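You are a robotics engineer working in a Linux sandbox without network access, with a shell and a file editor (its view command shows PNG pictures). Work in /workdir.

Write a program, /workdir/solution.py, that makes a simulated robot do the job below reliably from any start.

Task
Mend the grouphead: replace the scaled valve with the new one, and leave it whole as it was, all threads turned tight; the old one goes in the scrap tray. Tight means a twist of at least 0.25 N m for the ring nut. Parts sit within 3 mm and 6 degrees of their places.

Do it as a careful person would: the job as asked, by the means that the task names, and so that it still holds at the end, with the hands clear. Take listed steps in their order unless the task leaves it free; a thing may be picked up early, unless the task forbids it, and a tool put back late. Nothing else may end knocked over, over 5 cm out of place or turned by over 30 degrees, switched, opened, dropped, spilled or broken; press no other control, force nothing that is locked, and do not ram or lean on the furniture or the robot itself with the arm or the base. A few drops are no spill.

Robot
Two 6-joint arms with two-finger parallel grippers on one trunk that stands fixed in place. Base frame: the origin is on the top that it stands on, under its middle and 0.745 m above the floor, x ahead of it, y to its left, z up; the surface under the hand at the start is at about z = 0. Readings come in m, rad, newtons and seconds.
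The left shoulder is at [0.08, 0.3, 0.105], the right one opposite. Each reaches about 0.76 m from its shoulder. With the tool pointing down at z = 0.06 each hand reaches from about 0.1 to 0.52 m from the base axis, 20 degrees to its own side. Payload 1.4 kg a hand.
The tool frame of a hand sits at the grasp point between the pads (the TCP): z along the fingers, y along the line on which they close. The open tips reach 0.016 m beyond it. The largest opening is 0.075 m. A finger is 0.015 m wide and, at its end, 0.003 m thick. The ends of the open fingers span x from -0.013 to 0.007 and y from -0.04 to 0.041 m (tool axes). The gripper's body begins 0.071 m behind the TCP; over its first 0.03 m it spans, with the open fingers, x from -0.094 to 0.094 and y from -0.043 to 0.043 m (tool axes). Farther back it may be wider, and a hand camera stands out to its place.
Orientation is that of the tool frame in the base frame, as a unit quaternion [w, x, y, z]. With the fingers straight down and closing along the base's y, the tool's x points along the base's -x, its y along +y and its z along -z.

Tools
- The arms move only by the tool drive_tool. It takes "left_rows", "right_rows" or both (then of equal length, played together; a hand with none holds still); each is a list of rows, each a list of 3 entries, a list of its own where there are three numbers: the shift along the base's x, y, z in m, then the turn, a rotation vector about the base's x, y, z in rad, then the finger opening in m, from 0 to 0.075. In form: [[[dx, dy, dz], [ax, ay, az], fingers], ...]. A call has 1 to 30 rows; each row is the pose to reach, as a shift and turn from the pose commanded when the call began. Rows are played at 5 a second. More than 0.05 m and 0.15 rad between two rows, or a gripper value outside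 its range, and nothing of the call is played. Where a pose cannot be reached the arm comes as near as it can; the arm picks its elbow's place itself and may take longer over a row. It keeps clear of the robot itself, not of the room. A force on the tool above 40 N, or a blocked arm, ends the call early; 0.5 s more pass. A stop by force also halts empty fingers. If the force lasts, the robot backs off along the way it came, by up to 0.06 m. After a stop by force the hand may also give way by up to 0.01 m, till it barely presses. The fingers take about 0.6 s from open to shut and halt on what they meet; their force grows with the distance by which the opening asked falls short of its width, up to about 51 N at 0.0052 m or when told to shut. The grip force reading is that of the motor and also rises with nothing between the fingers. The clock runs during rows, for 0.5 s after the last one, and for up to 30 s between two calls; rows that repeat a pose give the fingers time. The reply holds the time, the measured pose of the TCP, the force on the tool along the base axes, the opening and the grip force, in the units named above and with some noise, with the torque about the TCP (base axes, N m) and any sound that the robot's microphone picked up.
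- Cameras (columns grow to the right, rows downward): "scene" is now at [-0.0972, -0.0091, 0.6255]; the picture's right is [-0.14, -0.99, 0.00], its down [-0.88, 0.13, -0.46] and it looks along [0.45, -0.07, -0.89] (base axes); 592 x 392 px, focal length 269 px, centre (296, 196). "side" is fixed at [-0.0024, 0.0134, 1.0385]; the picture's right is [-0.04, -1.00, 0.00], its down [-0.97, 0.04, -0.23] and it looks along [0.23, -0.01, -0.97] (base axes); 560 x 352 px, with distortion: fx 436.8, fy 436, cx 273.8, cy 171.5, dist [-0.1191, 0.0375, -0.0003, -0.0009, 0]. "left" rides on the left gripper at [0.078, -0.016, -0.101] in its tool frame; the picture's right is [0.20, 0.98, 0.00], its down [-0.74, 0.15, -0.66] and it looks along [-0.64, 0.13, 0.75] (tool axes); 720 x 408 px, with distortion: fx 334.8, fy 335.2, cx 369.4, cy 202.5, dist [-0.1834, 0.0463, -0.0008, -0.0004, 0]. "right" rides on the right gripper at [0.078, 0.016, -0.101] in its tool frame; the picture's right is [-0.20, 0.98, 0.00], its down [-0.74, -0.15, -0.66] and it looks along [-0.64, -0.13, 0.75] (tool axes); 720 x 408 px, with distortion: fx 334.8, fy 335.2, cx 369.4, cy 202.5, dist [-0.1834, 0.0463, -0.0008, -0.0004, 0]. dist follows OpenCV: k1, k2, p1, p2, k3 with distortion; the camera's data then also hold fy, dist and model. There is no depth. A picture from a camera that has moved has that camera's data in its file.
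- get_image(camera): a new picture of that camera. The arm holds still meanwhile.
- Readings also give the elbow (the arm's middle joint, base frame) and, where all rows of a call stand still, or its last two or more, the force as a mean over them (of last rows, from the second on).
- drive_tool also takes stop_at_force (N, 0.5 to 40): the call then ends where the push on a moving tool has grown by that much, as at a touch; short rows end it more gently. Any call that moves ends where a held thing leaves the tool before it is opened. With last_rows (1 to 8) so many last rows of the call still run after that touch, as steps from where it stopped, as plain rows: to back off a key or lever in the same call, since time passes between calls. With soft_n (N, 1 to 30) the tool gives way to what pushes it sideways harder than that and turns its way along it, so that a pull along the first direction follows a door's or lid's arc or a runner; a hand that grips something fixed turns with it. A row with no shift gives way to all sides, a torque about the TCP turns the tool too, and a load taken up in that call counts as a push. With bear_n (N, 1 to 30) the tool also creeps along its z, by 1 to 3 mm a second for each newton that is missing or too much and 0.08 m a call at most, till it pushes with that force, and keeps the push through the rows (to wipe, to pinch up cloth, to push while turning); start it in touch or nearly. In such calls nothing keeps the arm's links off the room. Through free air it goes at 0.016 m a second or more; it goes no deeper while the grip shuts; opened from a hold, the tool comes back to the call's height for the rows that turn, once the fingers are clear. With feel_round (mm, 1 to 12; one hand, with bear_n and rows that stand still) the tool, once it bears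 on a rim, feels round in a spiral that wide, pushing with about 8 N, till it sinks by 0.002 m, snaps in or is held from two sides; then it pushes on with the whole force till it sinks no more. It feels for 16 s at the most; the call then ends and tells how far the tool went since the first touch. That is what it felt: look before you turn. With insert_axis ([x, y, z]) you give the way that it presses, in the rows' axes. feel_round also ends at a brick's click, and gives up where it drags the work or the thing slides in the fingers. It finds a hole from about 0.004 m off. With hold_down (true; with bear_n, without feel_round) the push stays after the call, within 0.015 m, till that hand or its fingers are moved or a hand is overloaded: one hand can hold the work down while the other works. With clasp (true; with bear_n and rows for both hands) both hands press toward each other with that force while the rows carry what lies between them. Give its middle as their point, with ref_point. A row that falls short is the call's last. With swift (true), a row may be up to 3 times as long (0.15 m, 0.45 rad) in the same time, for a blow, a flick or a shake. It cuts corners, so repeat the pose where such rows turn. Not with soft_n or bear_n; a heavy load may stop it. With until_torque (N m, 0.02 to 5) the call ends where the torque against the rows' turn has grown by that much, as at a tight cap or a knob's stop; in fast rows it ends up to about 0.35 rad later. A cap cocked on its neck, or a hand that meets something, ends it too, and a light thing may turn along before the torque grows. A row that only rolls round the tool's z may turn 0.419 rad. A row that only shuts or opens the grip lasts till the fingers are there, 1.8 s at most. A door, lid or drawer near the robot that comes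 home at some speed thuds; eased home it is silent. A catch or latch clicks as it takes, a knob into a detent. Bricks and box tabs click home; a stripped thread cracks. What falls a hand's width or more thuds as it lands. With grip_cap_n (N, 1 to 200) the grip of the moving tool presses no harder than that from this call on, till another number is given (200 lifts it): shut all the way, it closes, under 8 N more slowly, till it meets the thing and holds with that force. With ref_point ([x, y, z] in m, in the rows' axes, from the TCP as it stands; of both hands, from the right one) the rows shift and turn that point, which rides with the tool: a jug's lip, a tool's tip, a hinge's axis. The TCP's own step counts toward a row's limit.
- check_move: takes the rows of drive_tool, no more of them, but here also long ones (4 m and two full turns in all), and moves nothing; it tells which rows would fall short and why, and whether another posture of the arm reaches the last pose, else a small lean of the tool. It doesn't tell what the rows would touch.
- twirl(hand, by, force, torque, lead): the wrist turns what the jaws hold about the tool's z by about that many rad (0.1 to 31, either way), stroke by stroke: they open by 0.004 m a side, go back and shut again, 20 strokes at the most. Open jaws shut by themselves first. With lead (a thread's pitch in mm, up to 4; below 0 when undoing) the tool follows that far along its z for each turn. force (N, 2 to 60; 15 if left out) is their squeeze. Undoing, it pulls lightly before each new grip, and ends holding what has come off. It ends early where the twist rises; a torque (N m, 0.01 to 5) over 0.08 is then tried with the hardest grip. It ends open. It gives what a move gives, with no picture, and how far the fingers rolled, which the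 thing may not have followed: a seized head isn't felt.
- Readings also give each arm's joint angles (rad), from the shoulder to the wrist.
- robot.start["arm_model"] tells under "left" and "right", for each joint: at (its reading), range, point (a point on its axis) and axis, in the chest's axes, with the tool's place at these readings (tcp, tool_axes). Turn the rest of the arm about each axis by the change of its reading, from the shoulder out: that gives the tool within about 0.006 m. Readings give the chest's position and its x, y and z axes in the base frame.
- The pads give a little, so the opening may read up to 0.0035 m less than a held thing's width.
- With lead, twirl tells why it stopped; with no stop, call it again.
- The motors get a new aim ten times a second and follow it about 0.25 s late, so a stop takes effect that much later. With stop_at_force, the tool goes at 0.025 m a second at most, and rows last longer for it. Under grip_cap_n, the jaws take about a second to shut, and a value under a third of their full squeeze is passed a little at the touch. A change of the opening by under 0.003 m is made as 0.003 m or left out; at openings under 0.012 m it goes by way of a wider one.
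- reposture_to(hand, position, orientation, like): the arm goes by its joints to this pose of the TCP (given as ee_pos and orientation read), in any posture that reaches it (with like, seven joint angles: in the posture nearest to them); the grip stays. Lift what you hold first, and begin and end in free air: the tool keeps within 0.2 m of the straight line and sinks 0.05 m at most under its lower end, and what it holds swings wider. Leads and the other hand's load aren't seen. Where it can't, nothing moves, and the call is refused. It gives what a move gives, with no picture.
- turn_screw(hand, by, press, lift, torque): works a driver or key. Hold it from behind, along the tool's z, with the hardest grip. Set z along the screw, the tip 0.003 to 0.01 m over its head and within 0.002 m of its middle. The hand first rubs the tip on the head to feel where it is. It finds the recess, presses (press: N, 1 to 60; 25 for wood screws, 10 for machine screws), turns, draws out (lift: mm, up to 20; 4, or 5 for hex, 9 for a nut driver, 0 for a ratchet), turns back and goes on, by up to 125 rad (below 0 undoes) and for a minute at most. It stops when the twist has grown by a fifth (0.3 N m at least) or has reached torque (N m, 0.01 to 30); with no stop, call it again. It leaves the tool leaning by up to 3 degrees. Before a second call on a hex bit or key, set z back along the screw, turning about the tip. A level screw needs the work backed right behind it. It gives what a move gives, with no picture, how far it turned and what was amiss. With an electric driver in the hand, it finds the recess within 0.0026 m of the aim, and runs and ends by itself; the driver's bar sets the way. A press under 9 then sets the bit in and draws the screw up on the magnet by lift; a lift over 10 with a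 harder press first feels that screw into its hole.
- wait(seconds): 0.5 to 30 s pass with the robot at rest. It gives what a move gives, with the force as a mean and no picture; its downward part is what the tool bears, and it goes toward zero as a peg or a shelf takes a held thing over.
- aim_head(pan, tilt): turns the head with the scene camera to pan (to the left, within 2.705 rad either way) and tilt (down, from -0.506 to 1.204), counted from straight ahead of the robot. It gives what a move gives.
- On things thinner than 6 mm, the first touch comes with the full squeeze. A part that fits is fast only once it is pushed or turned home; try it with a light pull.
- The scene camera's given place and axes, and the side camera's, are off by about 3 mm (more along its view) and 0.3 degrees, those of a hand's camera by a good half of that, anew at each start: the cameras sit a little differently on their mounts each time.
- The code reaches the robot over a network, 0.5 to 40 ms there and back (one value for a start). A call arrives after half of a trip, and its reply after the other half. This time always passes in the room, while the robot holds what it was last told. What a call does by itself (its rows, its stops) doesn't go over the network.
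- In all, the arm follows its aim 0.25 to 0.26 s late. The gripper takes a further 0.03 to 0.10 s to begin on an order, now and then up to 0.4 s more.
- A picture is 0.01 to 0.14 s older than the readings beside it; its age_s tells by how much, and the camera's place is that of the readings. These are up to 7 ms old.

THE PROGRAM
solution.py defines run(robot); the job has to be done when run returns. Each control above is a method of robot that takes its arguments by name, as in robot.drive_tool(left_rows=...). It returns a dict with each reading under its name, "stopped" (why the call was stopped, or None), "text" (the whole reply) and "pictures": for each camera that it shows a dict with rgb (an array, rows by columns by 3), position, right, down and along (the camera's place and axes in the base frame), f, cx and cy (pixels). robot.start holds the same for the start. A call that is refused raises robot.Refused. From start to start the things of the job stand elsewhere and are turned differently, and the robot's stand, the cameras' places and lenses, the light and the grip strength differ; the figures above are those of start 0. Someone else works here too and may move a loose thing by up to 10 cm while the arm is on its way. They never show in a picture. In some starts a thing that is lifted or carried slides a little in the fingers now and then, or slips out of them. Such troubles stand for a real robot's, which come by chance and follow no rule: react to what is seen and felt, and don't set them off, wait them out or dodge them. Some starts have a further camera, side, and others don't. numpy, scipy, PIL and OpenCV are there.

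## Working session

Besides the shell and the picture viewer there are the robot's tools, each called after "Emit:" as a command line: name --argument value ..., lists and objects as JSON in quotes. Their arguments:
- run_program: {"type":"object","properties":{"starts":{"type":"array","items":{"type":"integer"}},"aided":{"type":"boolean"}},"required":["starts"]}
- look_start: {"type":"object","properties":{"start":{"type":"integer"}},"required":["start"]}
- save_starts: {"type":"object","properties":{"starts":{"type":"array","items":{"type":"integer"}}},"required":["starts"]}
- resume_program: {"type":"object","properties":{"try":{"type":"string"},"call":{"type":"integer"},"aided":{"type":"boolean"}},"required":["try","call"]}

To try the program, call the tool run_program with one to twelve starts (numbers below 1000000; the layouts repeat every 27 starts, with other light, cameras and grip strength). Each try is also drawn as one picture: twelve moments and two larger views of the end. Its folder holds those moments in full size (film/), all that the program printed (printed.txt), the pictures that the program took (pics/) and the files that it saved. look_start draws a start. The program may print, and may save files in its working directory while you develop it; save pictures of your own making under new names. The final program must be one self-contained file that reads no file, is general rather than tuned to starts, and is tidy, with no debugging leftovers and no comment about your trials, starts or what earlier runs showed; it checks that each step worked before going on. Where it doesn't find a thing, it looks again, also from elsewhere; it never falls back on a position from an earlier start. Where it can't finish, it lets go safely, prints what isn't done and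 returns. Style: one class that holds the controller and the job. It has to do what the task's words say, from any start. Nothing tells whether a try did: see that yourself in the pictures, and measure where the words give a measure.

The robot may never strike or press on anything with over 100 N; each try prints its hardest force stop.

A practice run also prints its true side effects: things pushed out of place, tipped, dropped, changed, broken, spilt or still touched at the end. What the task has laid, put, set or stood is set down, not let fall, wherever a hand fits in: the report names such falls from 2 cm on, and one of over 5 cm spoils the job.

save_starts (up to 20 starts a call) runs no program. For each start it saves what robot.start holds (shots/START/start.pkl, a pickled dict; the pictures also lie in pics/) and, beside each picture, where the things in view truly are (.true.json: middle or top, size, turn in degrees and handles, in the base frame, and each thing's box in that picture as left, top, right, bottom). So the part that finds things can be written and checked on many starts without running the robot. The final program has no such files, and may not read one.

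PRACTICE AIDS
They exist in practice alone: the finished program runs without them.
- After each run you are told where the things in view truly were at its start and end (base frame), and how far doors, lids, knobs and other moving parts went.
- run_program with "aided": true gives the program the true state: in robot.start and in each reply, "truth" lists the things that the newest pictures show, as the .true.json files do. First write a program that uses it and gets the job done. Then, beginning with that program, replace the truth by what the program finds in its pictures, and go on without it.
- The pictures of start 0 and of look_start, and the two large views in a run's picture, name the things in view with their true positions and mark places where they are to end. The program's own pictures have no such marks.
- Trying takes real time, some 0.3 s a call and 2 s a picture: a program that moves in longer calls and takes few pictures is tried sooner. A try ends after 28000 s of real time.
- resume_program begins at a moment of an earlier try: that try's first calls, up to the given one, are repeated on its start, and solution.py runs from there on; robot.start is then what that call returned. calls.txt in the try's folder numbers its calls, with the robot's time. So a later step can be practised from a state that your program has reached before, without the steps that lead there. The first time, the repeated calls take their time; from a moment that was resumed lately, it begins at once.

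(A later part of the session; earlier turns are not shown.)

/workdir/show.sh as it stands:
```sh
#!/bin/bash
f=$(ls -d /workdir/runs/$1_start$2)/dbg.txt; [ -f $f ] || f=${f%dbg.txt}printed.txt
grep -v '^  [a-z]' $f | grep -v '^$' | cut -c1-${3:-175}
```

```bash
cd /workdir; cat src/b_geometry.py src/c_vision.py
```

```text
# ---------------------------------------------------------------- geometry
# Poses are 4 x 4 matrices; these functions also take stacks of them.

def spin(vector):
    vector = np.asarray(vector, float)
    return Rotation.from_rotvec(vector.reshape(-1, 3)).as_matrix().reshape(vector.shape + (3,))


def pose(position=(0, 0, 0), rotation=np.eye(3)):
    position, rotation = np.asarray(position, float), np.asarray(rotation, float)
    result = np.zeros(np.broadcast_shapes(position.shape[:-1], rotation.shape[:-2]) + (4, 4))
    result[..., :3, :3], result[..., :3, 3], result[..., 3, 3] = rotation, position, 1
    return result


def turn(axis, angle):
    return pose(rotation=spin(np.multiply.outer(angle, axis)))


def rise(height):
    return pose(np.multiply.outer(height, Z))


def flat(place):
    """The pose for (x, y, yaw) on the table."""
    place = np.asarray(place, float)
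    return pose(place * [1, 1, 0], spin(place * Z))


def inverse(frame):
    return np.linalg.inv(frame)


def carry(frame, points):
    return points @ np.swapaxes(frame[..., :3, :3], -1, -2) + frame[..., None, :3, 3]


def length(vector):
    return np.linalg.norm(vector, axis=-1)


def unit(vector):
    return vector / (length(vector)[..., None] + 1e-12)


def turn_between(first, second):
    return Rotation.from_matrix(second[..., :3, :3] @ np.swapaxes(first[..., :3, :3], -1, -2)).as_rotvec()


def aligned(direction, onto):
    """The shortest rotation that takes one direction onto another."""
    axis = np.cross(direction, onto)
    angle = np.arctan2(length(axis), direction @ onto)
    return spin((unit(axis) if length(axis) > 1e-9 else X) * angle)


def blend(first, second, shares):
    """Poses on the straight way from one pose to another."""
    shares = np.asarray(shares, float)[:, None]
    return pose(first[:3, 3] + shares * (second[:3, 3] - first[:3, 3]),
                spin(shares * turn_between(first, second)) @ first[:3, :3])


def box(frame, low, high):
    low, high = np.array(low), np.array(high)
    return inverse(frame @ pose((low + high) / 2)), (high - low) / 2


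def cylinder(frame, x, y, bottom, top, radius):
    return inverse(frame @ pose([x, y, (bottom + top) / 2])), np.array([radius, (top - bottom) / 2])


def widened(solids, margin):
    return [(into, np.r_[half[:-1] + margin, half[-1]]) for into, half in solids]


def distance(solids, points):
    """Signed distance of each point from the nearest of the boxes and cylinders."""
    shape, points = points.shape[:-1], points.reshape(-1, 3).T.astype(np.float32)
    nearest = np.full(points.shape[1], 1.0, np.float32)
    for into, half in solids:
        into = into.astype(np.float32)
        local = np.abs(into[:3, :3] @ points + into[:3, 3:])
        if len(half) == 2:
            local = np.stack([np.hypot(local[0], local[1]), local[2]])
        local -= half[:, None].astype(np.float32)
        nearest = np.minimum(nearest, np.sqrt((np.maximum(local, 0) ** 2).sum(0)) + np.minimum(local.max(0), 0))
    return nearest.reshape(shape)


def in_sight(solids, points, eye, skip=0.004, slack=0.0):
    """Which points the eye sees past the solids."""
    steps = skip + 0.2 * np.linspace(0, 1, 40) ** 2
    way = eye - points
    along = np.minimum(steps, length(way)[:, None])[..., None] * unit(way)[:, None]
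    return distance(solids, points[:, None] + along).min(1) > slack


ROUND = turn(Z, np.arange(36) * np.pi / 18)


# -------------------------------------------------------------- kinematics

def read_chain(start, hand):
    """Link offsets, joint axes and limits of an arm with all its joints at zero."""
    model = start['arm_model'][hand]
    at, points, axes, limits = (np.array(model[key], float)[JOINTS] for key in ('at', 'point', 'axis', 'range'))
    frame = pose(start['chest position'], np.transpose(start['chest axes']))
    for i, (point, axis) in enumerate(zip(points.copy(), axes.copy())):
        points[i], axes[i] = carry(frame, point[None])[0], np.round(frame[:3, :3] @ axis)
        frame = frame @ pose(point) @ turn(unit(axis), -at[i]) @ pose(-point)
    tool = frame @ pose(model['tcp'], np.transpose(model['tool_axes']))
    points[4:, 0], points[:, 1] = points[5, 0], points[0, 1]
    offsets = np.diff(points, axis=0, prepend=0)
    upper, fore = (offset[2] + 1j * offset[0] for offset in offsets[2:4])
    limits[2, 0] = np.arccos(STRETCH) - np.angle(fore / upper)
    return Record(offsets=offsets, axes=axes, limits=limits, tool=pose(tool[:3, 3] - points[5], np.round(tool[:3, :3])))


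def link_frames(chain, joints):
    """The frames after each of the six joints, then that of the tool."""
    frames = [np.eye(4)]
    for i in range(6):
        frames.append(frames[-1] @ pose(chain.offsets[i], spin(joints[..., i, None] * chain.axes[i])))
    return frames[1:] + [frames[-1] @ chain.tool]


def solve_joints(chain, tool):
    """Closed-form inverse kinematics; a pose beyond the arm's length gives joints outside their limits."""
    wrist = tool @ inverse(chain.tool)
    reach = wrist[..., :3, 3] - chain.offsets[0]
    heading = np.arctan2(reach[..., 1], reach[..., 0])
    rest = spin(-heading[..., None] * Z) @ wrist[..., :3, :3]
    side = chain.axes[4, 0]
    pitch = np.arctan2(side * rest[..., 0, 1], side * rest[..., 2, 1]) % (2 * np.pi)
    shoulder, upper, fore, neck = (offset[2] + 1j * offset[0] for offset in chain.offsets[1:5])
    span = reach[..., 2] + 1j * length(reach[..., :2]) - shoulder - neck * np.exp(1j * pitch)
    cosine = (abs(span) ** 2 - abs(upper) ** 2 - abs(fore) ** 2) / (2 * abs(upper * fore))
    elbow = np.arccos(np.clip(cosine, -1, STRETCH)) - np.maximum(cosine - STRETCH, 0) - np.angle(fore / upper)
    lift = np.angle(span / (upper + fore * np.exp(1j * elbow)))
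    return np.stack([heading * chain.axes[0, 2], lift, elbow, pitch - lift - elbow,
                     np.arccos(np.clip(rest[..., 1, 1], -1, 1)),
                     np.arctan2(side * rest[..., 1, 0], -side * rest[..., 1, 2])], -1)


def joint_room(chain, joints):
    return np.minimum(joints - chain.limits[:, 0], chain.limits[:, 1] - joints).min(-1)


# ------------------------------------------------------------------ vision
# An edge point is a row: position, direction along the edge, outward direction, kind.

def read_view(picture):
    """A picture with its lens, its given pose and the channels in which edges are sought."""
    rgb = picture['rgb'].astype(np.float32)
    red, green, blue = np.moveaxis(rgb + 12, 2, 0)
    grey = np.log((red + green + blue) / 3)
    smooth, disc = cv2.GaussianBlur(grey, (0, 0), 0.8), cv2.getStructuringElement(cv2.MORPH_ELLIPSE, (9, 9))
    stripes = cv2.morphologyEx(smooth, cv2.MORPH_CLOSE, disc) - cv2.morphologyEx(smooth, cv2.MORPH_OPEN, disc)
    axes = Rotation.from_matrix(np.transpose([picture['right'], picture['down'], picture['along']])).as_matrix()
    return Record(rgb=rgb, frame=pose(picture['position'], axes), blind=np.zeros(grey.shape, np.uint8),
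                  focal=np.array([picture['f'], picture.get('fy', picture['f'])]),
                  centre=np.array([picture['cx'], picture['cy']]), lens=np.array(picture.get('dist', np.zeros(5))),
                  channels={DARK: grey, LIGHT: -grey, ANY: grey, BRASS: np.log(blue / green), RED: np.log(green / red),
                            STRIPED: -2 * cv2.GaussianBlur(np.minimum(stripes, 0.3), (0, 0), 1.0)})


def distort(view, xy):
    k1, k2, p1, p2, k3 = view.lens
    x, y = xy[..., 0], xy[..., 1]
    r2 = np.minimum(x * x + y * y, 4)
    gain = 1 + r2 * (k1 + r2 * (k2 + r2 * k3))
    return np.stack([x * gain + 2 * p1 * x * y + p2 * (r2 + 2 * x * x),
                     y * gain + 2 * p2 * x * y + p1 * (r2 + 2 * y * y)], -1)


def pixels(view, points):
    """Pixels of points given in the camera's frame."""
    return distort(view, points[..., :2] / np.maximum(points[..., 2:], 1e-3)) * view.focal + view.centre


def project(view, points):
    return pixels(view, carry(inverse(view.frame), points))


def on_level(view, pixel, height):
    """Where the rays through pixels meet a level plane."""
    seen = (np.asarray(pixel, float) - view.centre) / view.focal
    xy = seen.copy()
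    for _ in range(30):
        xy += seen - distort(view, xy)
    ray = np.concatenate([xy, np.ones_like(xy[..., :1])], -1) @ view.frame[:3, :3].T
    return view.frame[:3, 3] + ray * (height - view.frame[2, 3]) / np.minimum(ray[..., 2:], -1e-3)


def sample(image, pixel, outside=0.0):
    where = pixel.astype(np.float32).reshape(-1, pixel.shape[-2], 2)
    values = cv2.remap(image, where, None, cv2.INTER_LINEAR, borderMode=cv2.BORDER_CONSTANT, borderValue=outside)
    return values.reshape(pixel.shape[:-1] + image.shape[2:])


def unseen(view, pixel):
    return sample(view.blind, pixel, 1) > 0


def paint(view, image, corners):
    """Fill the convex hull of points, given in the camera's frame, into an image."""
    shares = np.linspace(0, 1, 5)[:, None, None, None]
    points = (corners[:, None] * shares + corners[None] * (1 - shares)).reshape(-1, 3)
    points = points[points[:, 2] > 0.3 * length(points)]
    if len(points) > 2:
        cv2.fillConvexPoly(image, cv2.convexHull(np.round(pixels(view, points)).astype(np.int32)), 1)


def blanked(view, solids, margin):
    """A copy of a view in which the solids are blanked out."""
    blind = view.blind.copy()
    for into, half in solids:
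        half = half + margin
        if len(half) == 2:
            corners = np.vstack([circle(z * Z, half[0], ANY, half[0] / 2)[:, :3] for z in (-half[1], half[1])])
        else:
            corners = half * np.array(list(product((-1, 1), repeat=3)))
        paint(view, blind, carry(inverse(into @ view.frame), corners))
    return Record(**{**vars(view), 'blind': blind})


def line(first, last, outward, kind, step):
    first, last = np.array(first, float), np.array(last, float)
    count = max(1, round(length(last - first) / step))
    points = first + (np.arange(count)[:, None] + 0.5) / count * (last - first)
    return np.hstack([points, np.tile(np.r_[unit(last - first), outward, kind], (count, 1))])


def circle(centre, radius, kind, step):
    count = max(8, round(2 * np.pi * radius / step))
    outward = spin(np.outer(np.arange(count) * 2 * np.pi / count, Z))[:, :, 0]
    return np.hstack([centre + radius * outward, np.cross(Z, outward), outward, np.full((count, 1), kind)])


def block_outline(low, high, rounding, eye, kind, step):
    """The silhouette of a block with rounded edges."""
    corners, axes, edges = (np.array(low) + rounding, np.array(high) - rounding), np.eye(3), []
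    for k, side_i, side_j in product(range(3), (0, 1), (0, 1)):
        i, j = (k + 1) % 3, (k + 2) % 3
        first = corners[0].copy()
        first[i], first[j] = corners[side_i][i], corners[side_j][j]
        last = first + axes[k] * (corners[1] - corners[0])
        out_i, out_j = axes[i] * (2 * side_i - 1), axes[j] * (2 * side_j - 1)
        bearing = (eye - first) @ (out_i + 1j * out_j)
        for angle in np.angle(bearing) + np.array([-1, 1]) * np.arccos(min(1, rounding / abs(bearing))):
            if np.cos(angle) > 0 and np.sin(angle) > 0:
                outward = out_i * np.cos(angle) + out_j * np.sin(angle)
                edges.append(line(first + rounding * outward, last + rounding * outward, outward, kind, step))
    return np.vstack(edges + [np.zeros((0, 10))])


def lathe_solids(frame, sections):
    return [cylinder(frame, 0, 0, bottom, top, radius) for bottom, top, radius, _ in sections]


def lathe_outline(sections, eye, step):
    """The silhouette of a turned part, given as (bottom, top, radius, kind) sections along z."""
    edges, away = [], length(eye[:2])
    for bottom, top, radius, kind in sections:
        if away > 1.1 * radius:
            for angle in np.arctan2(eye[1], eye[0]) + np.array([-1, 1]) * np.arccos(radius / away):
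                outward = np.array([np.cos(angle), np.sin(angle), 0])
                edges.append(line(radius * outward + bottom * Z, radius * outward + top * Z, outward, kind, step))
        for height, sign in ((bottom, -1), (top, 1)):
            rim = circle(height * Z, radius, kind, step)
            sight = eye - rim[:, :3]
            contour = ((sight * rim[:, 6:9]).sum(1) > 0) != (sign * sight[:, 2] > 0)
            rim[:, 6:9] = unit(rim[:, 6:9] + sign * Z)
            edges.append(rim[contour])
    edges = np.vstack(edges)
    solids = lathe_solids(np.eye(4), sections)
    free = distance(solids, edges[:, :3] + 0.0006 * edges[:, 6:9]) > 0.0003
    return edges[free & in_sight(solids, edges[:, :3], eye, 0.001, -0.0002)]


def part_outline(part, eye):
    """A part's edge points. Brass counts double on a part that also mirrors its surroundings."""
    edges = lathe_outline(part.sections, eye, 0.002)
    rings = [circle(height * Z, radius, ANY, 0.002) for height, radius in part.rings if (eye[2] > height) == (height > 0)]
    return np.vstack([edges] + rings + [edges[edges[:, 9] == BRASS]] * (part.sections[-1][3] != BRASS))


def middle_of(part, frame):
    return frame[..., :3, 3] + part.height / 2 * frame[..., :3, 2]


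def displaced(part, frame, steps):
    """A part's pose after shifts and turns about its middle; two more numbers may widen and lengthen it."""
    rotation = spin(steps[..., 3:6]) @ frame[:3, :3]
    if steps.shape[-1] > 6:
        rotation = rotation * (1 + steps[..., None, [6, 6, 7]])
    return pose(middle_of(part, frame) + steps[..., :3], rotation) @ rise(-part.height / 2)


def edge_response(view, pixel, normal, kinds, reach):
    """How well each place along each edge point's normal looks like that edge, in half pixels."""
    offsets = np.arange(-reach - 1, reach + 1.01, 0.5)
    across = pixel[:, None] + offsets[:, None] * normal[:, None]
    along = (normal[:, ::-1] * [1, -1])[:, None]
    response = np.zeros((len(pixel), len(offsets) - 4), np.float32)
    for kind in np.unique(kinds):
        rows = kinds == kind
        profile = sum(sample(view.channels[kind], across[rows] + k * along[rows], np.nan) for k in (-1, 0, 1)) / 3
        step = np.nan_to_num(profile[:, 4:] + profile[:, 3:-1] - profile[:, 1:-3] - profile[:, :-4]) / 2
        response[rows] = np.abs(step) if kind == ANY else step
    return offsets[2:-2], response * ~unseen(view, across[:, 2:-2])


def nearest_peaks(offsets, response, spread):
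    """Offset and strength of the best response near the middle of each row."""
    left, middle, right = response[:, :-2], response[:, 1:-1], response[:, 2:]
    merit = middle * ((middle >= left) & (middle > right)) * np.exp(-0.5 * (offsets[1:-1] / spread) ** 2)
    best = np.arange(len(response)), merit.argmax(1)
    left, middle, right = left[best], middle[best], right[best]
    between = np.clip(0.5 * (left - right) / np.minimum(left - 2 * middle + right, -1e-9), -1, 1)
    return offsets[1:-1][best[1]] + 0.5 * between, middle * (merit[best] > 0)


def linearise(view, bodies, state, basis):
    """Pixels, normals and kinds of the visible edge points, and their shift along each basis column."""
    states = state + 1e-3 * np.vstack([0 * state, basis.T])
    points, edges, owner = [], [], []
    for index, (place, outline) in enumerate(bodies):
        frames = place(states)
        own = outline(inverse(frames[0])[:3, 3])
        own = own[carry(frames[0], own[:, :3])[:, 2] > 0.02]
        ahead, beside = (carry(frames[0], own[:, :3] + 1e-4 * own[:, k:k + 3]) for k in (3, 6))
        points.append(np.concatenate([carry(frames, own[:, :3]), [ahead, beside]]))
        edges.append(own)
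        owner += [index] * len(own)
    pixel, kinds = pixels(view, np.concatenate(points, 1)), np.vstack(edges)[:, 9]
    if not len(kinds):
        return None
    normal = unit(pixel[-2] - pixel[0])[:, ::-1] * [1, -1]
    normal *= np.where(((pixel[-1] - pixel[0]) * normal).sum(1) < 0, -1, 1)[:, None]
    shift = ((pixel[1:-2] - pixel[0]) * normal).sum(2).T / 1e-3
    seen = ~unseen(view, pixel[0]) & (np.abs(pixel[0] - view.centre) < view.centre + 20).all(1)
    if seen.sum() < 6:
        return None
    return Record(pixel=pixel[0][seen], normal=normal[seen], kinds=kinds[seen], shift=shift[seen],
                  owner=np.array(owner)[seen])


def search_edges(view, edges, offset, scale):
    """Sample steps from the prior, shrunk by scale, and home in on the one that covers most edges."""
    reach = int(np.clip(3 * scale * np.percentile(length(edges.shift), 80), 5, 70))
    blur = max(1.0, reach / 12)
    offsets, response = edge_response(view, edges.pixel, edges.normal, edges.kinds, reach)
    response = cv2.dilate(np.clip(response, 0, 0.3), np.ones((1, int(2 * blur) | 1)))
    response = cv2.GaussianBlur(response, (0, 1), 2 * blur)
    axes = np.linalg.svd(edges.shift, full_matrices=False)[2][:10]
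    shift, random = edges.shift @ axes.T, np.random.default_rng(0)
    middle, spread = np.zeros(len(axes)), scale ** 2 * np.eye(len(axes))
    for _ in range(6):
        steps = random.multivariate_normal(middle, spread, 1200)
        columns = np.clip(np.round(2 * (steps @ shift.T + reach)).astype(int), 0, len(offsets) - 1)
        merit = response[np.arange(len(response)), columns].mean(1) - 0.0015 * length(offset + steps @ axes) ** 2
        best = steps[np.argsort(-merit)[:30]]
        middle, spread = best.mean(0), 1.5 * np.cov(best.T) + 1e-4 * scale ** 2 * np.eye(len(axes))
    return best[0] @ axes


def fit_edges(view, bodies, mean, cov, noise=0.7):
    """Refine a Gaussian belief so that the bodies' outlines lie on edges in the picture.

    Each body is a pair of functions: its poses in the camera's frame for a stack of states, and
    its edge points for an eye position. The result also tells how many points found their edge.
    """
    values, vectors = np.linalg.eigh(cov)
    basis = (vectors * np.sqrt(np.maximum(values, 0)))[:, values > 1e-14]
    offset, nothing = np.zeros(basis.shape[1]), np.zeros(len(bodies))
    failed = Record(mean=mean, cov=cov, count=nothing, found=nothing, share=nothing, strength=nothing, surprise=0.0)
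    for scale in (1.0, 0.4, 0.15):
        edges = linearise(view, bodies, mean + basis @ offset, basis)
        if edges is None:
            return failed
        if scale * np.percentile(length(edges.shift), 80) < 1.2:
            break
        offset += search_edges(view, edges, offset, scale)
    for reach, width in ((5, 2.0), (4, 1.4), (3, 1.0), (3, 0.9)):
        edges = linearise(view, bodies, mean + basis @ offset, basis)
        if edges is None:
            return failed
        miss, strength = nearest_peaks(*edge_response(view, edges.pixel, edges.normal, edges.kinds, reach), reach / 1.5)
        trust, step = np.clip((strength - 0.02) / 0.1, 0, 1), 0 * offset
        for _ in range(5):
            weight = trust / (1 + ((miss - edges.shift @ step) / width) ** 2) ** 2 / noise ** 2
            information = (edges.shift.T * weight) @ edges.shift + np.eye(len(offset))
            step = np.linalg.solve(information, (edges.shift.T * weight) @ miss - offset)
        offset += step
    hit = (np.abs(miss - edges.shift @ step) < 1.2) & (strength > 0.05)
    count, found, total = (np.bincount(edges.owner, w, len(bodies)) for w in (None, hit, hit * np.minimum(strength, 0.4)))
    return Record(mean=mean + basis @ offset, cov=basis @ np.linalg.inv(information) @ basis.T, count=count, found=found,
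                  share=found / np.maximum(count, 1), strength=total / np.maximum(count, 1), surprise=length(offset))
```

```bash
cd /workdir; ./show.sh 026 126 | tail -70
```

```text
 plan valve cover none 0.3s
 plan valve cover: left cost 0.44 lean 5 pitch 5 gape 0.055 tip None inhand [ 3.5  0.  38.8] 0.9s
 plan valve cover none 0.4s
 plan valve cover: left cost 3.33 lean 55 pitch 44 gape 0.055 tip 0.0015 inhand [-29.   -0.   24.7] 2.2s
 plan valve cover none 0.6s
 plan valve cover none 0.3s
 plan valve cover none 0.5s
 plan valve cover none 0.3s
 plan valve cover: left cost 0.44 lean 5 pitch 5 gape 0.055 tip None inhand [ 3.5  0.  38.8] 0.8s
 plan valve cover none 0.4s
 plan valve cover: left cost 3.33 lean 55 pitch 44 gape 0.055 tip 0.0015 inhand [-29.   -0.   24.7] 2.3s
 plan valve cover none 0.7s
 plan valve cover none 0.4s
 plan valve cover none 0.8s
 plan valve cover none 0.4s
 plan valve cover: left cost 0.44 lean 5 pitch 5 gape 0.055 tip None inhand [ 3.5  0.  38.8] 1.0s
 plan valve cover none 0.3s
 plan valve cover: left cost 3.33 lean 55 pitch 44 gape 0.055 tip 0.0015 inhand [-29.   -0.   24.7] 2.1s
 plan valve cover none 0.7s
 plan valve cover none 0.4s
 plan valve cover none 0.7s
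Mishap: no arm can move the valve cover
 on_stack 533 valve cover views 2 merit 0.92 [ -2.3   0.3 -13.3] err [ -64.9 -198.2   59.7] tilt 2/0
 plan valve cover none 0.7s
 plan valve cover: left cost 0.43 lean 5 pitch 5 gape 0.055 tip None inhand [ 3.5  0.  38.8] 0.9s
 plan valve cover none 0.8s
 plan valve cover: left cost 3.33 lean 55 pitch 44 gape 0.055 tip 0.0015 inhand [-29.   -0.   24.7] 2.4s
 plan valve cover none 1.0s
 plan valve cover none 1.0s
 plan valve cover none 0.9s
 plan valve cover none 1.1s
 plan valve cover: left cost 0.43 lean 5 pitch 5 gape 0.055 tip None inhand [ 3.5  0.  38.8] 1.1s
 plan valve cover none 0.9s
 plan valve cover: left cost 3.33 lean 55 pitch 44 gape 0.055 tip 0.0015 inhand [-29.   -0.   24.7] 2.4s
 plan valve cover none 1.0s
 plan valve cover none 1.0s
 plan valve cover none 0.9s
 plan valve cover none 0.9s
 plan valve cover: left cost 0.43 lean 5 pitch 5 gape 0.055 tip None inhand [ 3.5  0.  38.8] 1.1s
 plan valve cover none 0.9s
 plan valve cover: left cost 3.33 lean 55 pitch 44 gape 0.055 tip 0.0015 inhand [-29.   -0.   24.7] 2.1s
 plan valve cover none 1.1s
 plan valve cover none 1.0s
 plan valve cover none 1.1s
Mishap: no arm can move the valve cover
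 on_stack 537 valve cover views 2 merit 0.97 [ -0.5   0.1 -14.3] err [ -64.1 -199.4   58.6] tilt 2/0
 plan valve cover none 0.7s
 plan valve cover: left cost 0.43 lean 5 pitch 5 gape 0.055 tip None inhand [ 3.5  0.  38.8] 0.9s
 plan valve cover none 0.8s
 plan valve cover: left cost 3.33 lean 55 pitch 44 gape 0.055 tip 0.0015 inhand [-29.   -0.   24.7] 2.0s
 plan valve cover none 0.7s
 plan valve cover none 0.7s
 plan valve cover none 0.7s
 plan valve cover none 0.8s
 plan valve cover: left cost 0.43 lean 5 pitch 5 gape 0.055 tip None inhand [ 3.5  0.  38.8] 1.0s
 plan valve cover none 0.9s
 plan valve cover: left cost 3.33 lean 55 pitch 44 gape 0.055 tip 0.0015 inhand [-29.   -0.   24.7] 2.4s
 plan valve cover none 1.1s
 plan valve cover none 1.1s
 plan valve cover none 1.1s
 plan valve cover none 1.1s
 plan valve cover: left cost 0.43 lean 5 pitch 5 gape 0.055 tip None inhand [ 3.5  0.  38.8] 0.8s
 plan valve cover none 0.9s
 plan valve cover: left cost 3.33 lean 55 pitch 44 gape 0.055 tip 0.0015 inhand [-29.   -0.   24.7] 2.0s
 plan valve cover none 0.8s
 plan valve cover none 0.8s
 plan valve cover none 0.8s
Mishap: no arm can move the valve cover
== step 537 withdraw
Not done: fit the valve cover; fit the ring nut; tighten the ring nut
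```

```bash
cd /workdir; cat harness.py faults.py rep.py t1.py ed.py build.py
```

```text
from lib import *
import time,copy,traceback,os
class Tap:
    """logs all calls"""
    def __init__(s,robot):
        s.r=robot;s.start=robot.start;s.Refused=robot.Refused;s.log=[('start',{},robot.start)];s.truth={};s.note(robot.start);s.n=0;s.hook=None
    def note(s,r):
        for t in r.get('truth',[]) or []:
            if 'centre' in t: s.truth[t['name']]=t
    def __getattr__(s,name):
        def f(**k):
            if s.hook: s.hook(name,k)
            r=getattr(s.r,name)(**k);s.log.append((name,k,r));s.note(r);s.n+=1
            x=[l for l in r['text'].split('\n') if l and not l.startswith(('left_','right_','chest','head','clock','taken','left joints','right joints'))]
            if x: print('   !!',s.n,name,x)
            return r
        return f
def mm(v): return np.round(np.asarray(v)*1000,1)
def tilt(f): return int(round(np.degrees(np.arccos(np.clip(f[2,2],-1,1)))))
_fit_edges=fit_edges;LAST=[None]
import lib
def _spy(*a,**k):
    LAST[0]=_fit_edges(*a,**k);return LAST[0]
lib.fit_edges=_spy;lib.ATTEMPTS=6
class Dbg(Mender):
    def snap(s,camera):
        v=super().snap(camera)
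        if camera=='scene': s.keep('look%03d'%s.robot.n,arm='scene')
        return v
    def look(s,arm):
        before=s.tool(arm);v=super().look(arm);after=s.tool(arm);f=LAST[0]
        print(f'  look {s.robot.n} {arm.name} ok={v.tracked} found',f.found,f.share.round(2),'jump',mm(after[:3,3]-before[:3,3]),np.degrees(turn_between(before,after)).round(1),'head',mm(s.mean[HEAD]))
        s.keep('look%03d'%s.robot.n,arm=arm.name);return v
    def keep(s,name,**k):
        d={a:b for a,b in vars(s).items() if a!='robot'};d['n']=s.robot.n;d.update(k);d['reading']={a:b for a,b in s.reading.items() if a!='pictures'}
        if d['scene'] is not None: d['scene']=Record(rgb=d['scene'].rgb.astype(np.uint8)) if name.startswith('step') else None
        pickle.dump(d,open(name+'.pkl','wb'))
    def load(s,f):
        d=pickle.load(open(f,'rb'));vars(s).update(d);s.robot.n=d['n']
        s.tried=[]
        if s.scene is not None: s.scene.rgb=s.scene.rgb.astype(np.float32)
        for p,spec in zip(s.parts,(NUT,COVER,SPRING,OLD_VALVE,NEW_VALVE)): vars(p).update(spec)
    def plan(s,part,source,goal):
        t=time.time();p=super().plan(part,source,goal)
        if p.cost<np.inf: print(f' plan {part.name}: {p.arm.name} cost {p.cost:.2f} lean {180-tilt(p.in_hand)} pitch {180-tilt(p.tool)} gape {p.gape:.3f} tip {p.tip_gap} inhand',mm(p.in_hand[:3,3]),f'{time.time()-t:.1f}s')
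        else: print(' plan',part.name,'none',f'{time.time()-t:.1f}s')
        return p
    def settle(s,arm,tool,*a):
        n=s.robot.n;super().settle(arm,tool,*a);print(f'  settle {s.robot.n} n={s.robot.n-n} miss',mm(s.miss(arm,tool)))
    def lower(s,arm,tool,*a,**k):
        n=s.robot.n;r=super().lower(arm,tool,*a,**k);print(f' lower {s.robot.n} {arm.held.name if arm.held else None} n={s.robot.n-n} miss',mm(s.miss(arm,tool)),'F',s.reading[arm.name+'_ft_force']);return r
    def stroke(s,arm,angle,*a,**k):
        z=s.tool(arm)[2,3];r=super().stroke(arm,angle,*a,**k);R=s.reading
        print(f'  stroke {s.robot.n} {angle:.2f} whole {r} loos {s.nut.loosened*1000:.2f} dz {(s.tool(arm)[2,3]-z)*1000:.1f} F',R[arm.name+'_ft_force'],'T',R[arm.name+'_ft_torque']);return r
    def rises(s,arm,pull):
        r=super().rises(arm,pull);print('  rises',r);return r
    def tighten(s,arm,grips):
        n=s.robot.n;r=super().tighten(arm,grips);print(' tighten',r,'loos',mm(s.nut.loosened),[x[2][arm.name+'_ft_torque'][2] for x in s.robot.log[n-s.robot.n:] if x[0]=='drive_tool'][-16:]);return r
    def versus(s,part,frame):
        t=s.robot.truth.get(part.name);b=s.robot.truth.get('white parts board')
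        if not t or not b: return f'tilt {tilt(frame)}'
        b=b['centre'];w=carry(s.board,(np.array(t['centre'])-[b[0]+0.015,b[1],0])[None])[0]
        return f"err {mm(middle_of(part,frame)-w)} tilt {tilt(frame)}/{t['tilt']}"
    def near(s,part,point):
        t=time.time();f,m=super().near(part,point);print(f' near {s.robot.n} {part.name}',mm(point),f'merit {m:.2f}',mm(middle_of(part,f)),s.versus(part,f),f'{time.time()-t:.0f}s');return f,m

    def on_stack(s,part,views):
        f,m=super().on_stack(part,views);print(f' on_stack {s.robot.n} {part.name} views {len(views)} merit {m:.2f}',mm((f-s.seat(part))[:3,3]),s.versus(part,f));return f,m

    def confirm(s,part,view):
        old=part.frame
        try: super().confirm(part,view)
        finally: print(f' confirm {s.robot.n} {part.name} {LAST[0].found[0]:.0f}/{LAST[0].count[0]:.0f} moved',mm(LAST[0].mean[:3]),'before',s.versus(part,old),'after',s.versus(part,part.frame) if part.frame is not None else '')
    def fit_held(s,arm,view,swing):
        old=s.tool(arm)@arm.in_hand;r=super().fit_held(arm,view,swing)
        if not swing or r.seen>0.5: print(f' held {s.robot.n} {arm.held.name} seen {r.seen:.2f} foot',mm((r.frame-old)[:3,3]),'before',s.versus(arm.held,old),'after',s.versus(arm.held,r.frame))
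        return r
    skip=0
    def persist(s,step,*parts):
        if s.skip>0: s.skip-=1;return True
        print('== step',s.robot.n,step.__name__,*[p.name for p in parts]);s.keep('step%03d'%s.robot.n);return super().persist(step,*parts)
    def back_off(s):
        s.keep('step%03d'%s.robot.n);super().back_off()
def guard(tap,f):
    import contextlib
    with open('dbg.txt','w',buffering=1) as out,contextlib.redirect_stdout(out):
        try: f()
        except Exception: print('CRASH',traceback.format_exc())
    pickle.dump(tap.log,open('log.pkl','wb'))
    L=[l[:110] for l in open('dbg.txt').read().split('\n') if l.startswith(('FAULT','Mishap','CRASH','Not done','The group')) or 'leant' in l]
    print('\n'.join(L[:9]+L[9:][-1:]))



def play(robot,resume={},cls=Dbg):
    """resume: start -> (run, call, steps to skip)"""
    S=int(os.getcwd().split('start')[-1].split('_')[0])
    if S in resume:
        robot.start=start(S);tap=Tap(robot);m=cls(tap);run,n,skip=resume[S]
        m.load(glob.glob(f'/workdir/runs/{run:03d}_start{S}*/step{n:03d}.pkl')[0]);m.skip=skip;tap.log+=[('skipped',{},{})]*n
    else: tap=Tap(robot);m=cls(tap)
    guard(tap,m.mend)
from harness import *
class Faulty(Dbg):
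    faults=[];cur=None
    def persist(s,step,*parts):
        s.cur=step.__name__;return super().persist(step,*parts)
    def due(s,kind,name):
        for f in Faulty.faults:
            if f[:3]==(kind,s.cur,name): Faulty.faults.remove(f);print('FAULT',f);return f
    def drop(s,arm):
        for o in (min(OPEN,arm.width+0.012),0.0):
            s.take_reading(s.robot.drive_tool(**{arm.name+'_rows':[[[0,0,0],[0,0,0],o]]*3}))
        s.check_hold(arm)
    def glide(s,arm,tool,*a,**k):
        if arm.held is not None and s.lifting and s.due('lift',arm.held.name):
            now=s.tool(arm);super().glide(arm,rise(min(0.03,tool[2,3]-now[2,3]))@now,*a,**k);s.drop(arm)
        return super().glide(arm,tool,*a,**k)
    lifting=False
    def take(s,part,source,plan):
        s.lifting=True
        try: super().take(part,source,plan)
        finally: s.lifting=False
        if s.due('high',part.name): s.drop(plan.arm)
    def arrive(s,arm,tool,at):
        v=super().arrive(arm,tool,at)
        if arm.held is not None and s.due('carry',arm.held.name): s.drop(arm)
        return v
    def bring(s,part,goal,arrived):
        f=s.due('shift',part.name)
        if f: part.frame=pose([*f[3],0])@part.frame
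        f=s.due('tray',part.name)
        if f: s.tray=pose([*f[3],0])@s.tray
        f=s.due('head',part.name)
        if f: s.mean[HEAD]+=f[3]
        return super().bring(part,goal,arrived)
    def screw_down(s):
        super().screw_down()
        if s.due('loose',None): s.tight=False
N,C,SP,OV,NV='ring nut','valve cover','valve spring','scaled valve','new valve'
def go(robot,table):
    S=int(os.getcwd().split('start')[-1].split('_')[0]);Faulty.faults=list(table.get(S,[]));play(robot,cls=Faulty)
from harness import *
_logs={}
def rdir(run): return glob.glob('/workdir/runs/%03d_start%s'%(run if isinstance(run,tuple) else (run,'*')))[0]
def log(run):
    if run not in _logs:
        if len(_logs)>1: _logs.clear()
        _logs[run]=pickle.load(open(rdir(run)+'/log.pkl','rb'))
    return _logs[run]
def looks(run): return sorted(int(f[-7:-4]) for f in glob.glob(rdir(run)+'/look*.pkl'))
def state(run,n,cls=Mender):
    d=pickle.load(open(rdir(run)+f'/look{n:03d}.pkl','rb'));m=cls.__new__(cls);vars(m).update(d)
    for p,spec in zip(m.parts,(NUT,COVER,SPRING,OLD_VALVE,NEW_VALVE)): vars(p).update(spec,height=spec['sections'][0][0]+spec['sections'][-1][1])
    r=log(run)[n][2];v=read_view(r['pictures'][d['arm']]);arm=None
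    if d['arm']!='scene':
        arm=m.arms[d['arm']=='right'];m.cover_hand(arm,v);v.frame=m.camera(arm,m.mean)
    m.truth={t['name']:t for x in log(run)[:n+1] for t in x[2].get('truth',[]) or [] if 'centre' in t}
    return m,arm,v
def world(m,p):
    b=m.truth['white parts board']['centre'];return carry(m.board,(np.array(p)-[b[0]+0.015,b[1],0])[None])[0]
def where(m,arm,part):
    return m.tool(arm)@arm.in_hand if arm.held is part else m.seat(part) if part.fitted else part.frame
def crop(v,c,sc,half):
    x0,y0=np.round(c).astype(int)-half
    im=np.pad(v.rgb,((300,300),(300,300),(0,0)))[y0+300:y0+300+2*half,x0+300:x0+300+2*half]
    return bgr(Record(rgb=im),sc),np.array([x0,y0])
def zoom(v,frame,sections,sc=5,half=70,draw=True):
    im,o=crop(v,project(v,carry(frame,np.array([[0,0,sections[-1][1]/2]])))[0],sc,half)
    if draw:
        e=lathe_outline(sections,(inverse(frame)@v.frame)[:3,3],0.001);dots(im,project(v,carry(frame,e[:,:3]))-o,sc)
    return im
def cases():
    """(run, look, part index) for the close views of fallen parts"""
    import re
    for s in(2,5,7,21):
        run=(18,s);L=open(rdir(run)+'/printed.txt').read().split('\n');k=[i for i,l in enumerate(L) if 'truth ring nut' in l][-1];p=-1
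        for l in L[k:]:
            if 'truth' in l: p+=1
            if 'look' in l: yield run,int(l.split()[1]),p
def step(run,n,cls=Mender):
    d=pickle.load(open(rdir(run)+f'/step{n:03d}.pkl','rb'));m=cls.__new__(cls);vars(m).update(d);m.tried=[]
    for p,spec in zip(m.parts,(NUT,COVER,SPRING,OLD_VALVE,NEW_VALVE)): vars(p).update(spec)
    return m
from rep import *
import sys
def calls(run,a,b,hand):
    L=log(run)
    for n in range(a,b+1):
        name,k,r=L[n]
        if name!='drive_tool': print(n,name);continue
        rows=k[hand+'_rows']
        print(n,len(rows),'cmd',mm(rows[-1][0]),np.round(rows[-1][1],3),'pos',mm(r[hand+'_ee_pos']),'J',np.array(r[hand+'_joint angles'])[JOINTS],'F',r[hand+'_ft_force'],'open',r[hand+'_opening'])
if __name__=='__main__':
    calls((24,105),202,209,'left');print();calls((24,105),226,235,'left');print();calls((24,56),220,226,'right')
    m,arm,v=state((24,105),201);print(arm.chain.limits)
def full(f): return f if '/' in f else f'src/{f}.py'
def sub(f,a,b):
    f=full(f)
    s=open(f).read();assert s.count(a)==1,(f,a[:60],s.count(a));open(f,'w').write(s.replace(a,b))
def method(f,name,new):
    """replace a whole method/function by name"""
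    import re;f=full(f)
    s=open(f).read();m=re.search(r'^( *)def '+name+r'\(',s,re.M);assert m,name;ind=m.group(1)
    e=re.search(r'\n {0,%d}\S'%len(ind),s[m.end():])
    end=len(s) if not e else m.end()+1+e.start()
    gap='\n\n' if not ind else '\n'
    open(f,'w').write(s[:m.start()]+(new.strip('\n')+'\n'+gap if new.strip() else '')+s[end:])
import glob
open('/workdir/built.py','w').write(''.join(open(f).read() for f in sorted(glob.glob('/workdir/src/*.py'))))
```

```bash
cd /workdir; ./show.sh 026 126 | grep -v '^ plan' | tail -42
```

```text
 near 387 valve cover [410.  30.  25.] merit 0.51 [390.3  50.   25.9] err [  26.8 -222.8   -9.1] tilt 105/0 56s
 near 390 valve cover [320.  30.  25.] merit 0.69 [337.2  50.3  49. ] err [ -26.4 -222.6   14. ] tilt 8/0 56s
 near 397 valve cover [260.  30.  25.] merit 0.75 [267.4  34.3  51. ] err [ -96.2 -238.6   16. ] tilt 92/0 59s
 near 401 valve cover [230. -30.  25.] merit 0.47 [233.2 -60.5  39.1] err [-130.3 -333.3    4.1] tilt 10/0 51s
 near 405 valve cover [290. -60.  25.] merit 0.49 [288.3 -85.8  38.3] err [ -75.3 -358.6    3.3] tilt 10/0 50s
Mishap: no arm can move the valve cover
 near 410 valve cover [320.  30.  25.] merit 0.74 [341.8  26.8  41.2] err [ -21.8 -246.     6.2] tilt 116/0 30s
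 near 416 valve cover [230. -30.  25.] merit 0.48 [233.2 -59.6  37.6] err [-130.4 -332.4    2.6] tilt 10/0 64s
 near 421 valve cover [260. 120.  25.] merit 0.72 [260.5 116.1  42.4] err [-103.  -156.7    7.4] tilt 104/0 55s
 near 427 valve cover [290. 120.  25.] merit 0.64 [268.6 117.   52.3] err [ -95.  -155.8   17.3] tilt 101/0 60s
 near 432 valve cover [290. -60.  25.] merit 0.52 [290.9 -83.3  32.1] err [ -72.7 -356.1   -2.9] tilt 95/0 62s
 near 440 valve cover [380.  30.  25.] merit 0.42 [369.5  34.9  22.8] err [   5.9 -238.   -12.2] tilt 92/0 65s
 near 442 valve cover [380.  60.  25.] merit 0.29 [373.4  34.4  26.6] err [   9.8 -238.5   -8.4] tilt 85/0 40s
 near 445 valve cover [380.  90.  25.] merit 0.43 [372.9  79.8  27.9] err [   9.3 -193.    -7.1] tilt 100/0 41s
 near 449 valve cover [380. 120.  25.] merit 0.43 [377.7 105.7  25.4] err [  14.1 -167.1   -9.6] tilt 95/0 48s
 near 452 valve cover [410.  30.  25.] merit 0.44 [389.7  23.2  28.6] err [  26.1 -249.6   -6.4] tilt 99/0 55s
 near 454 valve cover [410.  60.  25.] merit 0.52 [390.7  75.3  29.7] err [  27.1 -197.6   -5.3] tilt 98/0 42s
 near 457 valve cover [410.  90.  25.] merit 0.44 [388.7 123.8  28.1] err [  25.1 -149.1   -6.9] tilt 95/0 46s
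 near 460 valve cover [410. 120.  25.] merit 0.42 [433.9 121.3  15.8] err [  70.3 -151.6  -19.2] tilt 115/0 54s
 confirm 463 valve cover 23/79 moved [ 2.3  3.5 -0.3] before err [ -21.8 -246.     6.2] tilt 116/0 after 
Mishap: the valve cover is no longer where it was
 near 469 valve cover [320.  30.  25.] merit 0.69 [332.6  45.1  48.6] err [ -30.9 -227.7   13.6] tilt 2/0 29s
 near 475 valve cover [380.  30.  25.] merit 0.40 [390.6  56.4  32.1] err [  27.  -216.4   -2.9] tilt 90/0 53s
 near 477 valve cover [380.  60.  25.] merit 0.29 [375.3  46.1  30.2] err [  11.7 -226.7   -4.8] tilt 90/0 41s
 near 481 valve cover [410.  30.  25.] merit 0.41 [392.   49.2  32.9] err [  28.4 -223.6   -2.1] tilt 105/0 57s
 near 484 valve cover [380.  90.  25.] merit 0.49 [366.7  66.5  35.3] err [   3.1 -206.4    0.3] tilt 1/0 52s
 near 487 valve cover [410.  60.  25.] merit 0.48 [391.4  74.6  32.3] err [  27.8 -198.3   -2.7] tilt 100/0 53s
 near 495 valve cover [260.  30.  25.] merit 0.71 [271.7  36.2  53. ] err [ -91.9 -236.6   18. ] tilt 89/0 58s
 near 499 valve cover [410.  90.  25.] merit 0.47 [389.2 120.4  29.9] err [  25.6 -152.5   -5.1] tilt 94/0 54s
 near 504 valve cover [380. 120.  25.] merit 0.37 [378.  106.4  25. ] err [  14.4 -166.5  -10. ] tilt 95/0 59s
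 near 509 valve cover [290. -60.  25.] merit 0.50 [290.9 -83.9  30.2] err [ -72.7 -356.8   -4.8] tilt 95/0 59s
 near 515 valve cover [290. 120.  25.] merit 0.68 [268.6 118.5  51.9] err [ -95.  -154.3   16.9] tilt 101/0 56s
 near 518 valve cover [410. 120.  25.] merit 0.42 [434.4 116.9  15. ] err [  70.8 -156.   -20. ] tilt 116/0 44s
 near 523 valve cover [260. 120.  25.] merit 0.70 [260.5 117.2  44.2] err [-103.1 -155.6    9.2] tilt 105/0 39s
 near 528 valve cover [230. -30.  25.] merit 0.50 [231.7 -54.2  33.3] err [-131.8 -327.    -1.7] tilt 4/0 51s
Mishap: no arm can move the valve cover
 on_stack 533 valve cover views 2 merit 0.92 [ -2.3   0.3 -13.3] err [ -64.9 -198.2   59.7] tilt 2/0
Mishap: no arm can move the valve cover
 on_stack 537 valve cover views 2 merit 0.97 [ -0.5   0.1 -14.3] err [ -64.1 -199.4   58.6] tilt 2/0
Mishap: no arm can move the valve cover
== step 537 withdraw
Not done: fit the valve cover; fit the ring nut; tighten the ring nut
```

```bash
cd /workdir; ./show.sh 026 135 | grep -v '^ plan' | tail -62
```

```text
 lower 451 ring nut n=5 miss [ 3.6  2.6 32.7] F [3.5, 4.0, 12.4]
 lower 455 ring nut n=2 miss [-0.3  0.8 32.1] F [-0.6, 1.9, 6.5]
 lower 459 ring nut n=2 miss [ 1.1 -0.9 31.1] F [3.1, 2.5, 13.3]
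 held 462 ring nut seen 0.54 foot [ 4.3  3.  -2.4] before err [-0.2 -1.1  3. ] tilt 5/5 after err [ 0.5 -1.3 -0.2] tilt 25/5
 held 462 ring nut seen 0.53 foot [ 4.3  3.1 -2.7] before err [-0.2 -1.1  3. ] tilt 5/5 after err [ 0.6 -1.1 -0.5] tilt 24/5
 held 462 ring nut seen 0.94 foot [ 0.4  0.4 -0.2] before err [-0.2 -1.1  3. ] tilt 5/5 after err [ 0.1 -0.7  2.8] tilt 5/5
 held 462 ring nut seen 0.94 foot [ 0.3  0.4 -0.1] before err [-0.2 -1.1  3. ] tilt 5/5 after err [ 0.1 -0.7  2.9] tilt 5/5
 held 462 ring nut seen 0.94 foot [ 0.3  0.3 -0.1] before err [-0.2 -1.1  3. ] tilt 5/5 after err [ 0.1 -0.7  2.9] tilt 5/5
 held 462 ring nut seen 0.94 foot [ 0.3  0.3 -0. ] before err [-0.2 -1.1  3. ] tilt 5/5 after err [ 0.1 -0.8  3. ] tilt 5/5
 held 462 ring nut seen 0.94 foot [0.3 0.3 0. ] before err [-0.2 -1.1  3. ] tilt 5/5 after err [ 0.1 -0.8  3. ] tilt 5/5
 held 462 ring nut seen 0.93 foot [0.2 0.3 0. ] before err [-0.2 -1.1  3. ] tilt 5/5 after err [ 0.1 -0.8  3.1] tilt 5/5
Mishap: the ring nut does not go down
 held 465 ring nut seen 0.81 foot [-0.4  0.2 -0.1] before err [1.  0.7 1.8] tilt 4/4 after err [0.6 0.9 1.7] tilt 4/4
 held 473 ring nut seen 0.79 foot [-0.1  0.   0.2] before err [-0.1  1.9  1. ] tilt 4/5 after err [-0.2  1.9  1.2] tilt 4/5
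 lower 487 ring nut n=7 miss [11.2 15.6 37.5] F [5.5, 4.2, 11.5]
 lower 492 ring nut n=3 miss [ 0.1 -0.1 34.1] F [3.3, 1.1, 13.0]
 lower 496 ring nut n=2 miss [ 0.1 -1.7 33.5] F [3.0, 1.2, 11.6]
 lower 504 ring nut n=6 miss [-0.1  1.1 31.6] F [2.3, 4.2, 11.7]
 held 507 ring nut seen 0.52 foot [ 4.2  3.  -2.4] before err [-0.6 -1.9  3.6] tilt 5/6 after err [ 0.  -2.   0.4] tilt 24/6
 held 507 ring nut seen 0.60 foot [ 4.4  3.1 -2.7] before err [-0.6 -1.9  3.6] tilt 5/6 after err [ 0.2 -2.   0.1] tilt 24/6
 held 507 ring nut seen 0.94 foot [ 0.4  0.5 -0.2] before err [-0.6 -1.9  3.6] tilt 5/6 after err [-0.3 -1.5  3.5] tilt 5/6
 held 507 ring nut seen 0.94 foot [ 0.3  0.4 -0.1] before err [-0.6 -1.9  3.6] tilt 5/6 after err [-0.3 -1.5  3.5] tilt 5/6
 held 507 ring nut seen 0.94 foot [ 0.3  0.4 -0.1] before err [-0.6 -1.9  3.6] tilt 5/6 after err [-0.3 -1.5  3.6] tilt 5/6
 held 507 ring nut seen 0.94 foot [ 0.3  0.3 -0. ] before err [-0.6 -1.9  3.6] tilt 5/6 after err [-0.4 -1.5  3.6] tilt 5/6
 held 507 ring nut seen 0.94 foot [0.3 0.3 0. ] before err [-0.6 -1.9  3.6] tilt 5/6 after err [-0.4 -1.5  3.7] tilt 5/6
 held 507 ring nut seen 0.94 foot [0.3 0.3 0.1] before err [-0.6 -1.9  3.6] tilt 5/6 after err [-0.4 -1.6  3.7] tilt 5/6
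Mishap: the ring nut does not go down
 held 510 ring nut seen 0.83 foot [-0.4  0.2 -0. ] before err [1.1 0.6 2. ] tilt 4/4 after err [0.7 0.7 2. ] tilt 4/4
 held 518 ring nut seen 0.81 foot [-0.1  0.   0.1] before err [0.8 1.4 1.7] tilt 5/5 after err [0.7 1.4 1.7] tilt 5/5
 lower 531 ring nut n=6 miss [13.1 15.4 37.5] F [6.4, 3.4, 12.1]
 lower 538 ring nut n=5 miss [ 0.8  2.2 33.4] F [1.2, 2.6, 11.0]
 lower 544 ring nut n=4 miss [-0.2  0.6 31.3] F [1.8, 3.2, 12.8]
 lower 548 ring nut n=2 miss [ 3.  -2.  31.3] F [2.6, 3.2, 13.3]
 held 551 ring nut seen 0.59 foot [ 4.4  3.  -2.4] before err [-0.4 -1.2  3.3] tilt 5/6 after err [ 0.4 -1.4  0. ] tilt 25/6
 held 551 ring nut seen 0.60 foot [ 4.3  3.  -2.7] before err [-0.4 -1.2  3.3] tilt 5/6 after err [ 0.4 -1.3 -0.2] tilt 24/6
 held 551 ring nut seen 0.93 foot [ 0.3  0.4 -0.2] before err [-0.4 -1.2  3.3] tilt 5/6 after err [-0.1 -0.7  3.1] tilt 5/6
 held 551 ring nut seen 0.93 foot [ 0.3  0.4 -0.1] before err [-0.4 -1.2  3.3] tilt 5/6 after err [-0.1 -0.8  3.2] tilt 5/6
 held 551 ring nut seen 0.94 foot [ 0.3  0.4 -0.1] before err [-0.4 -1.2  3.3] tilt 5/6 after err [-0.1 -0.8  3.2] tilt 5/6
 held 551 ring nut seen 0.94 foot [ 0.3  0.3 -0. ] before err [-0.4 -1.2  3.3] tilt 5/6 after err [-0.1 -0.8  3.3] tilt 5/6
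 held 551 ring nut seen 0.94 foot [0.2 0.3 0. ] before err [-0.4 -1.2  3.3] tilt 5/6 after err [-0.2 -0.8  3.3] tilt 5/6
 held 551 ring nut seen 0.94 foot [0.2 0.3 0. ] before err [-0.4 -1.2  3.3] tilt 5/6 after err [-0.2 -0.8  3.3] tilt 5/6
 held 551 ring nut seen 0.94 foot [0.2 0.3 0.1] before err [-0.4 -1.2  3.3] tilt 5/6 after err [-0.2 -0.9  3.4] tilt 5/6
Mishap: the ring nut does not go down
 held 554 ring nut seen 0.82 foot [-0.3  0.2 -0.1] before err [0.6 0.7 1.7] tilt 4/4 after err [0.3 0.8 1.6] tilt 4/4
 held 562 ring nut seen 0.81 foot [-0.1  0.1  0.1] before err [ 0.9 -0.1  1.8] tilt 5/5 after err [ 0.8 -0.   2. ] tilt 4/5
 lower 573 ring nut n=4 miss [ 7.9 15.5 43.5] F [6.2, 4.6, 9.8]
 lower 578 ring nut n=3 miss [ 2.  -0.1 34.8] F [3.4, 0.7, 9.1]
 lower 584 ring nut n=4 miss [ 0.8  0.6 33.5] F [3.0, 4.5, 11.4]
 lower 588 ring nut n=2 miss [ 0.2 -0.4 33.8] F [1.3, 2.1, 10.7]
 held 591 ring nut seen 0.58 foot [ 4.4  3.1 -2.5] before err [-1.  -1.6  3.5] tilt 5/6 after err [-0.2 -1.8  0.1] tilt 25/6
 held 591 ring nut seen 0.60 foot [ 4.5  3.1 -2.7] before err [-1.  -1.6  3.5] tilt 5/6 after err [-0.1 -1.7 -0.1] tilt 25/6
 held 591 ring nut seen 0.92 foot [ 0.3  0.4 -0.1] before err [-1.  -1.6  3.5] tilt 5/6 after err [-0.7 -1.2  3.3] tilt 5/6
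 held 591 ring nut seen 0.92 foot [ 0.3  0.4 -0.1] before err [-1.  -1.6  3.5] tilt 5/6 after err [-0.8 -1.2  3.4] tilt 5/6
 held 591 ring nut seen 0.93 foot [ 0.2  0.4 -0. ] before err [-1.  -1.6  3.5] tilt 5/6 after err [-0.8 -1.2  3.5] tilt 5/6
 held 591 ring nut seen 0.93 foot [0.2 0.3 0. ] before err [-1.  -1.6  3.5] tilt 5/6 after err [-0.8 -1.3  3.5] tilt 5/6
 held 591 ring nut seen 0.93 foot [0.2 0.3 0.1] before err [-1.  -1.6  3.5] tilt 5/6 after err [-0.8 -1.3  3.5] tilt 5/6
 held 591 ring nut seen 0.93 foot [0.2 0.3 0.1] before err [-1.  -1.6  3.5] tilt 5/6 after err [-0.8 -1.3  3.6] tilt 5/6
Mishap: the ring nut does not go down
== step 591 withdraw
 held 593 ring nut seen 0.95 foot [ 0.   0.  -0.2] before err [-0.3 -0.3  1.2] tilt 1/1 after err [-0.3 -0.2  1. ] tilt 1/1
 lower 601 ring nut n=3 miss [ 4.1 -0.4  1. ] F [3.5, -1.3, 9.3]
Not done: fit the ring nut; tighten the ring nut
```

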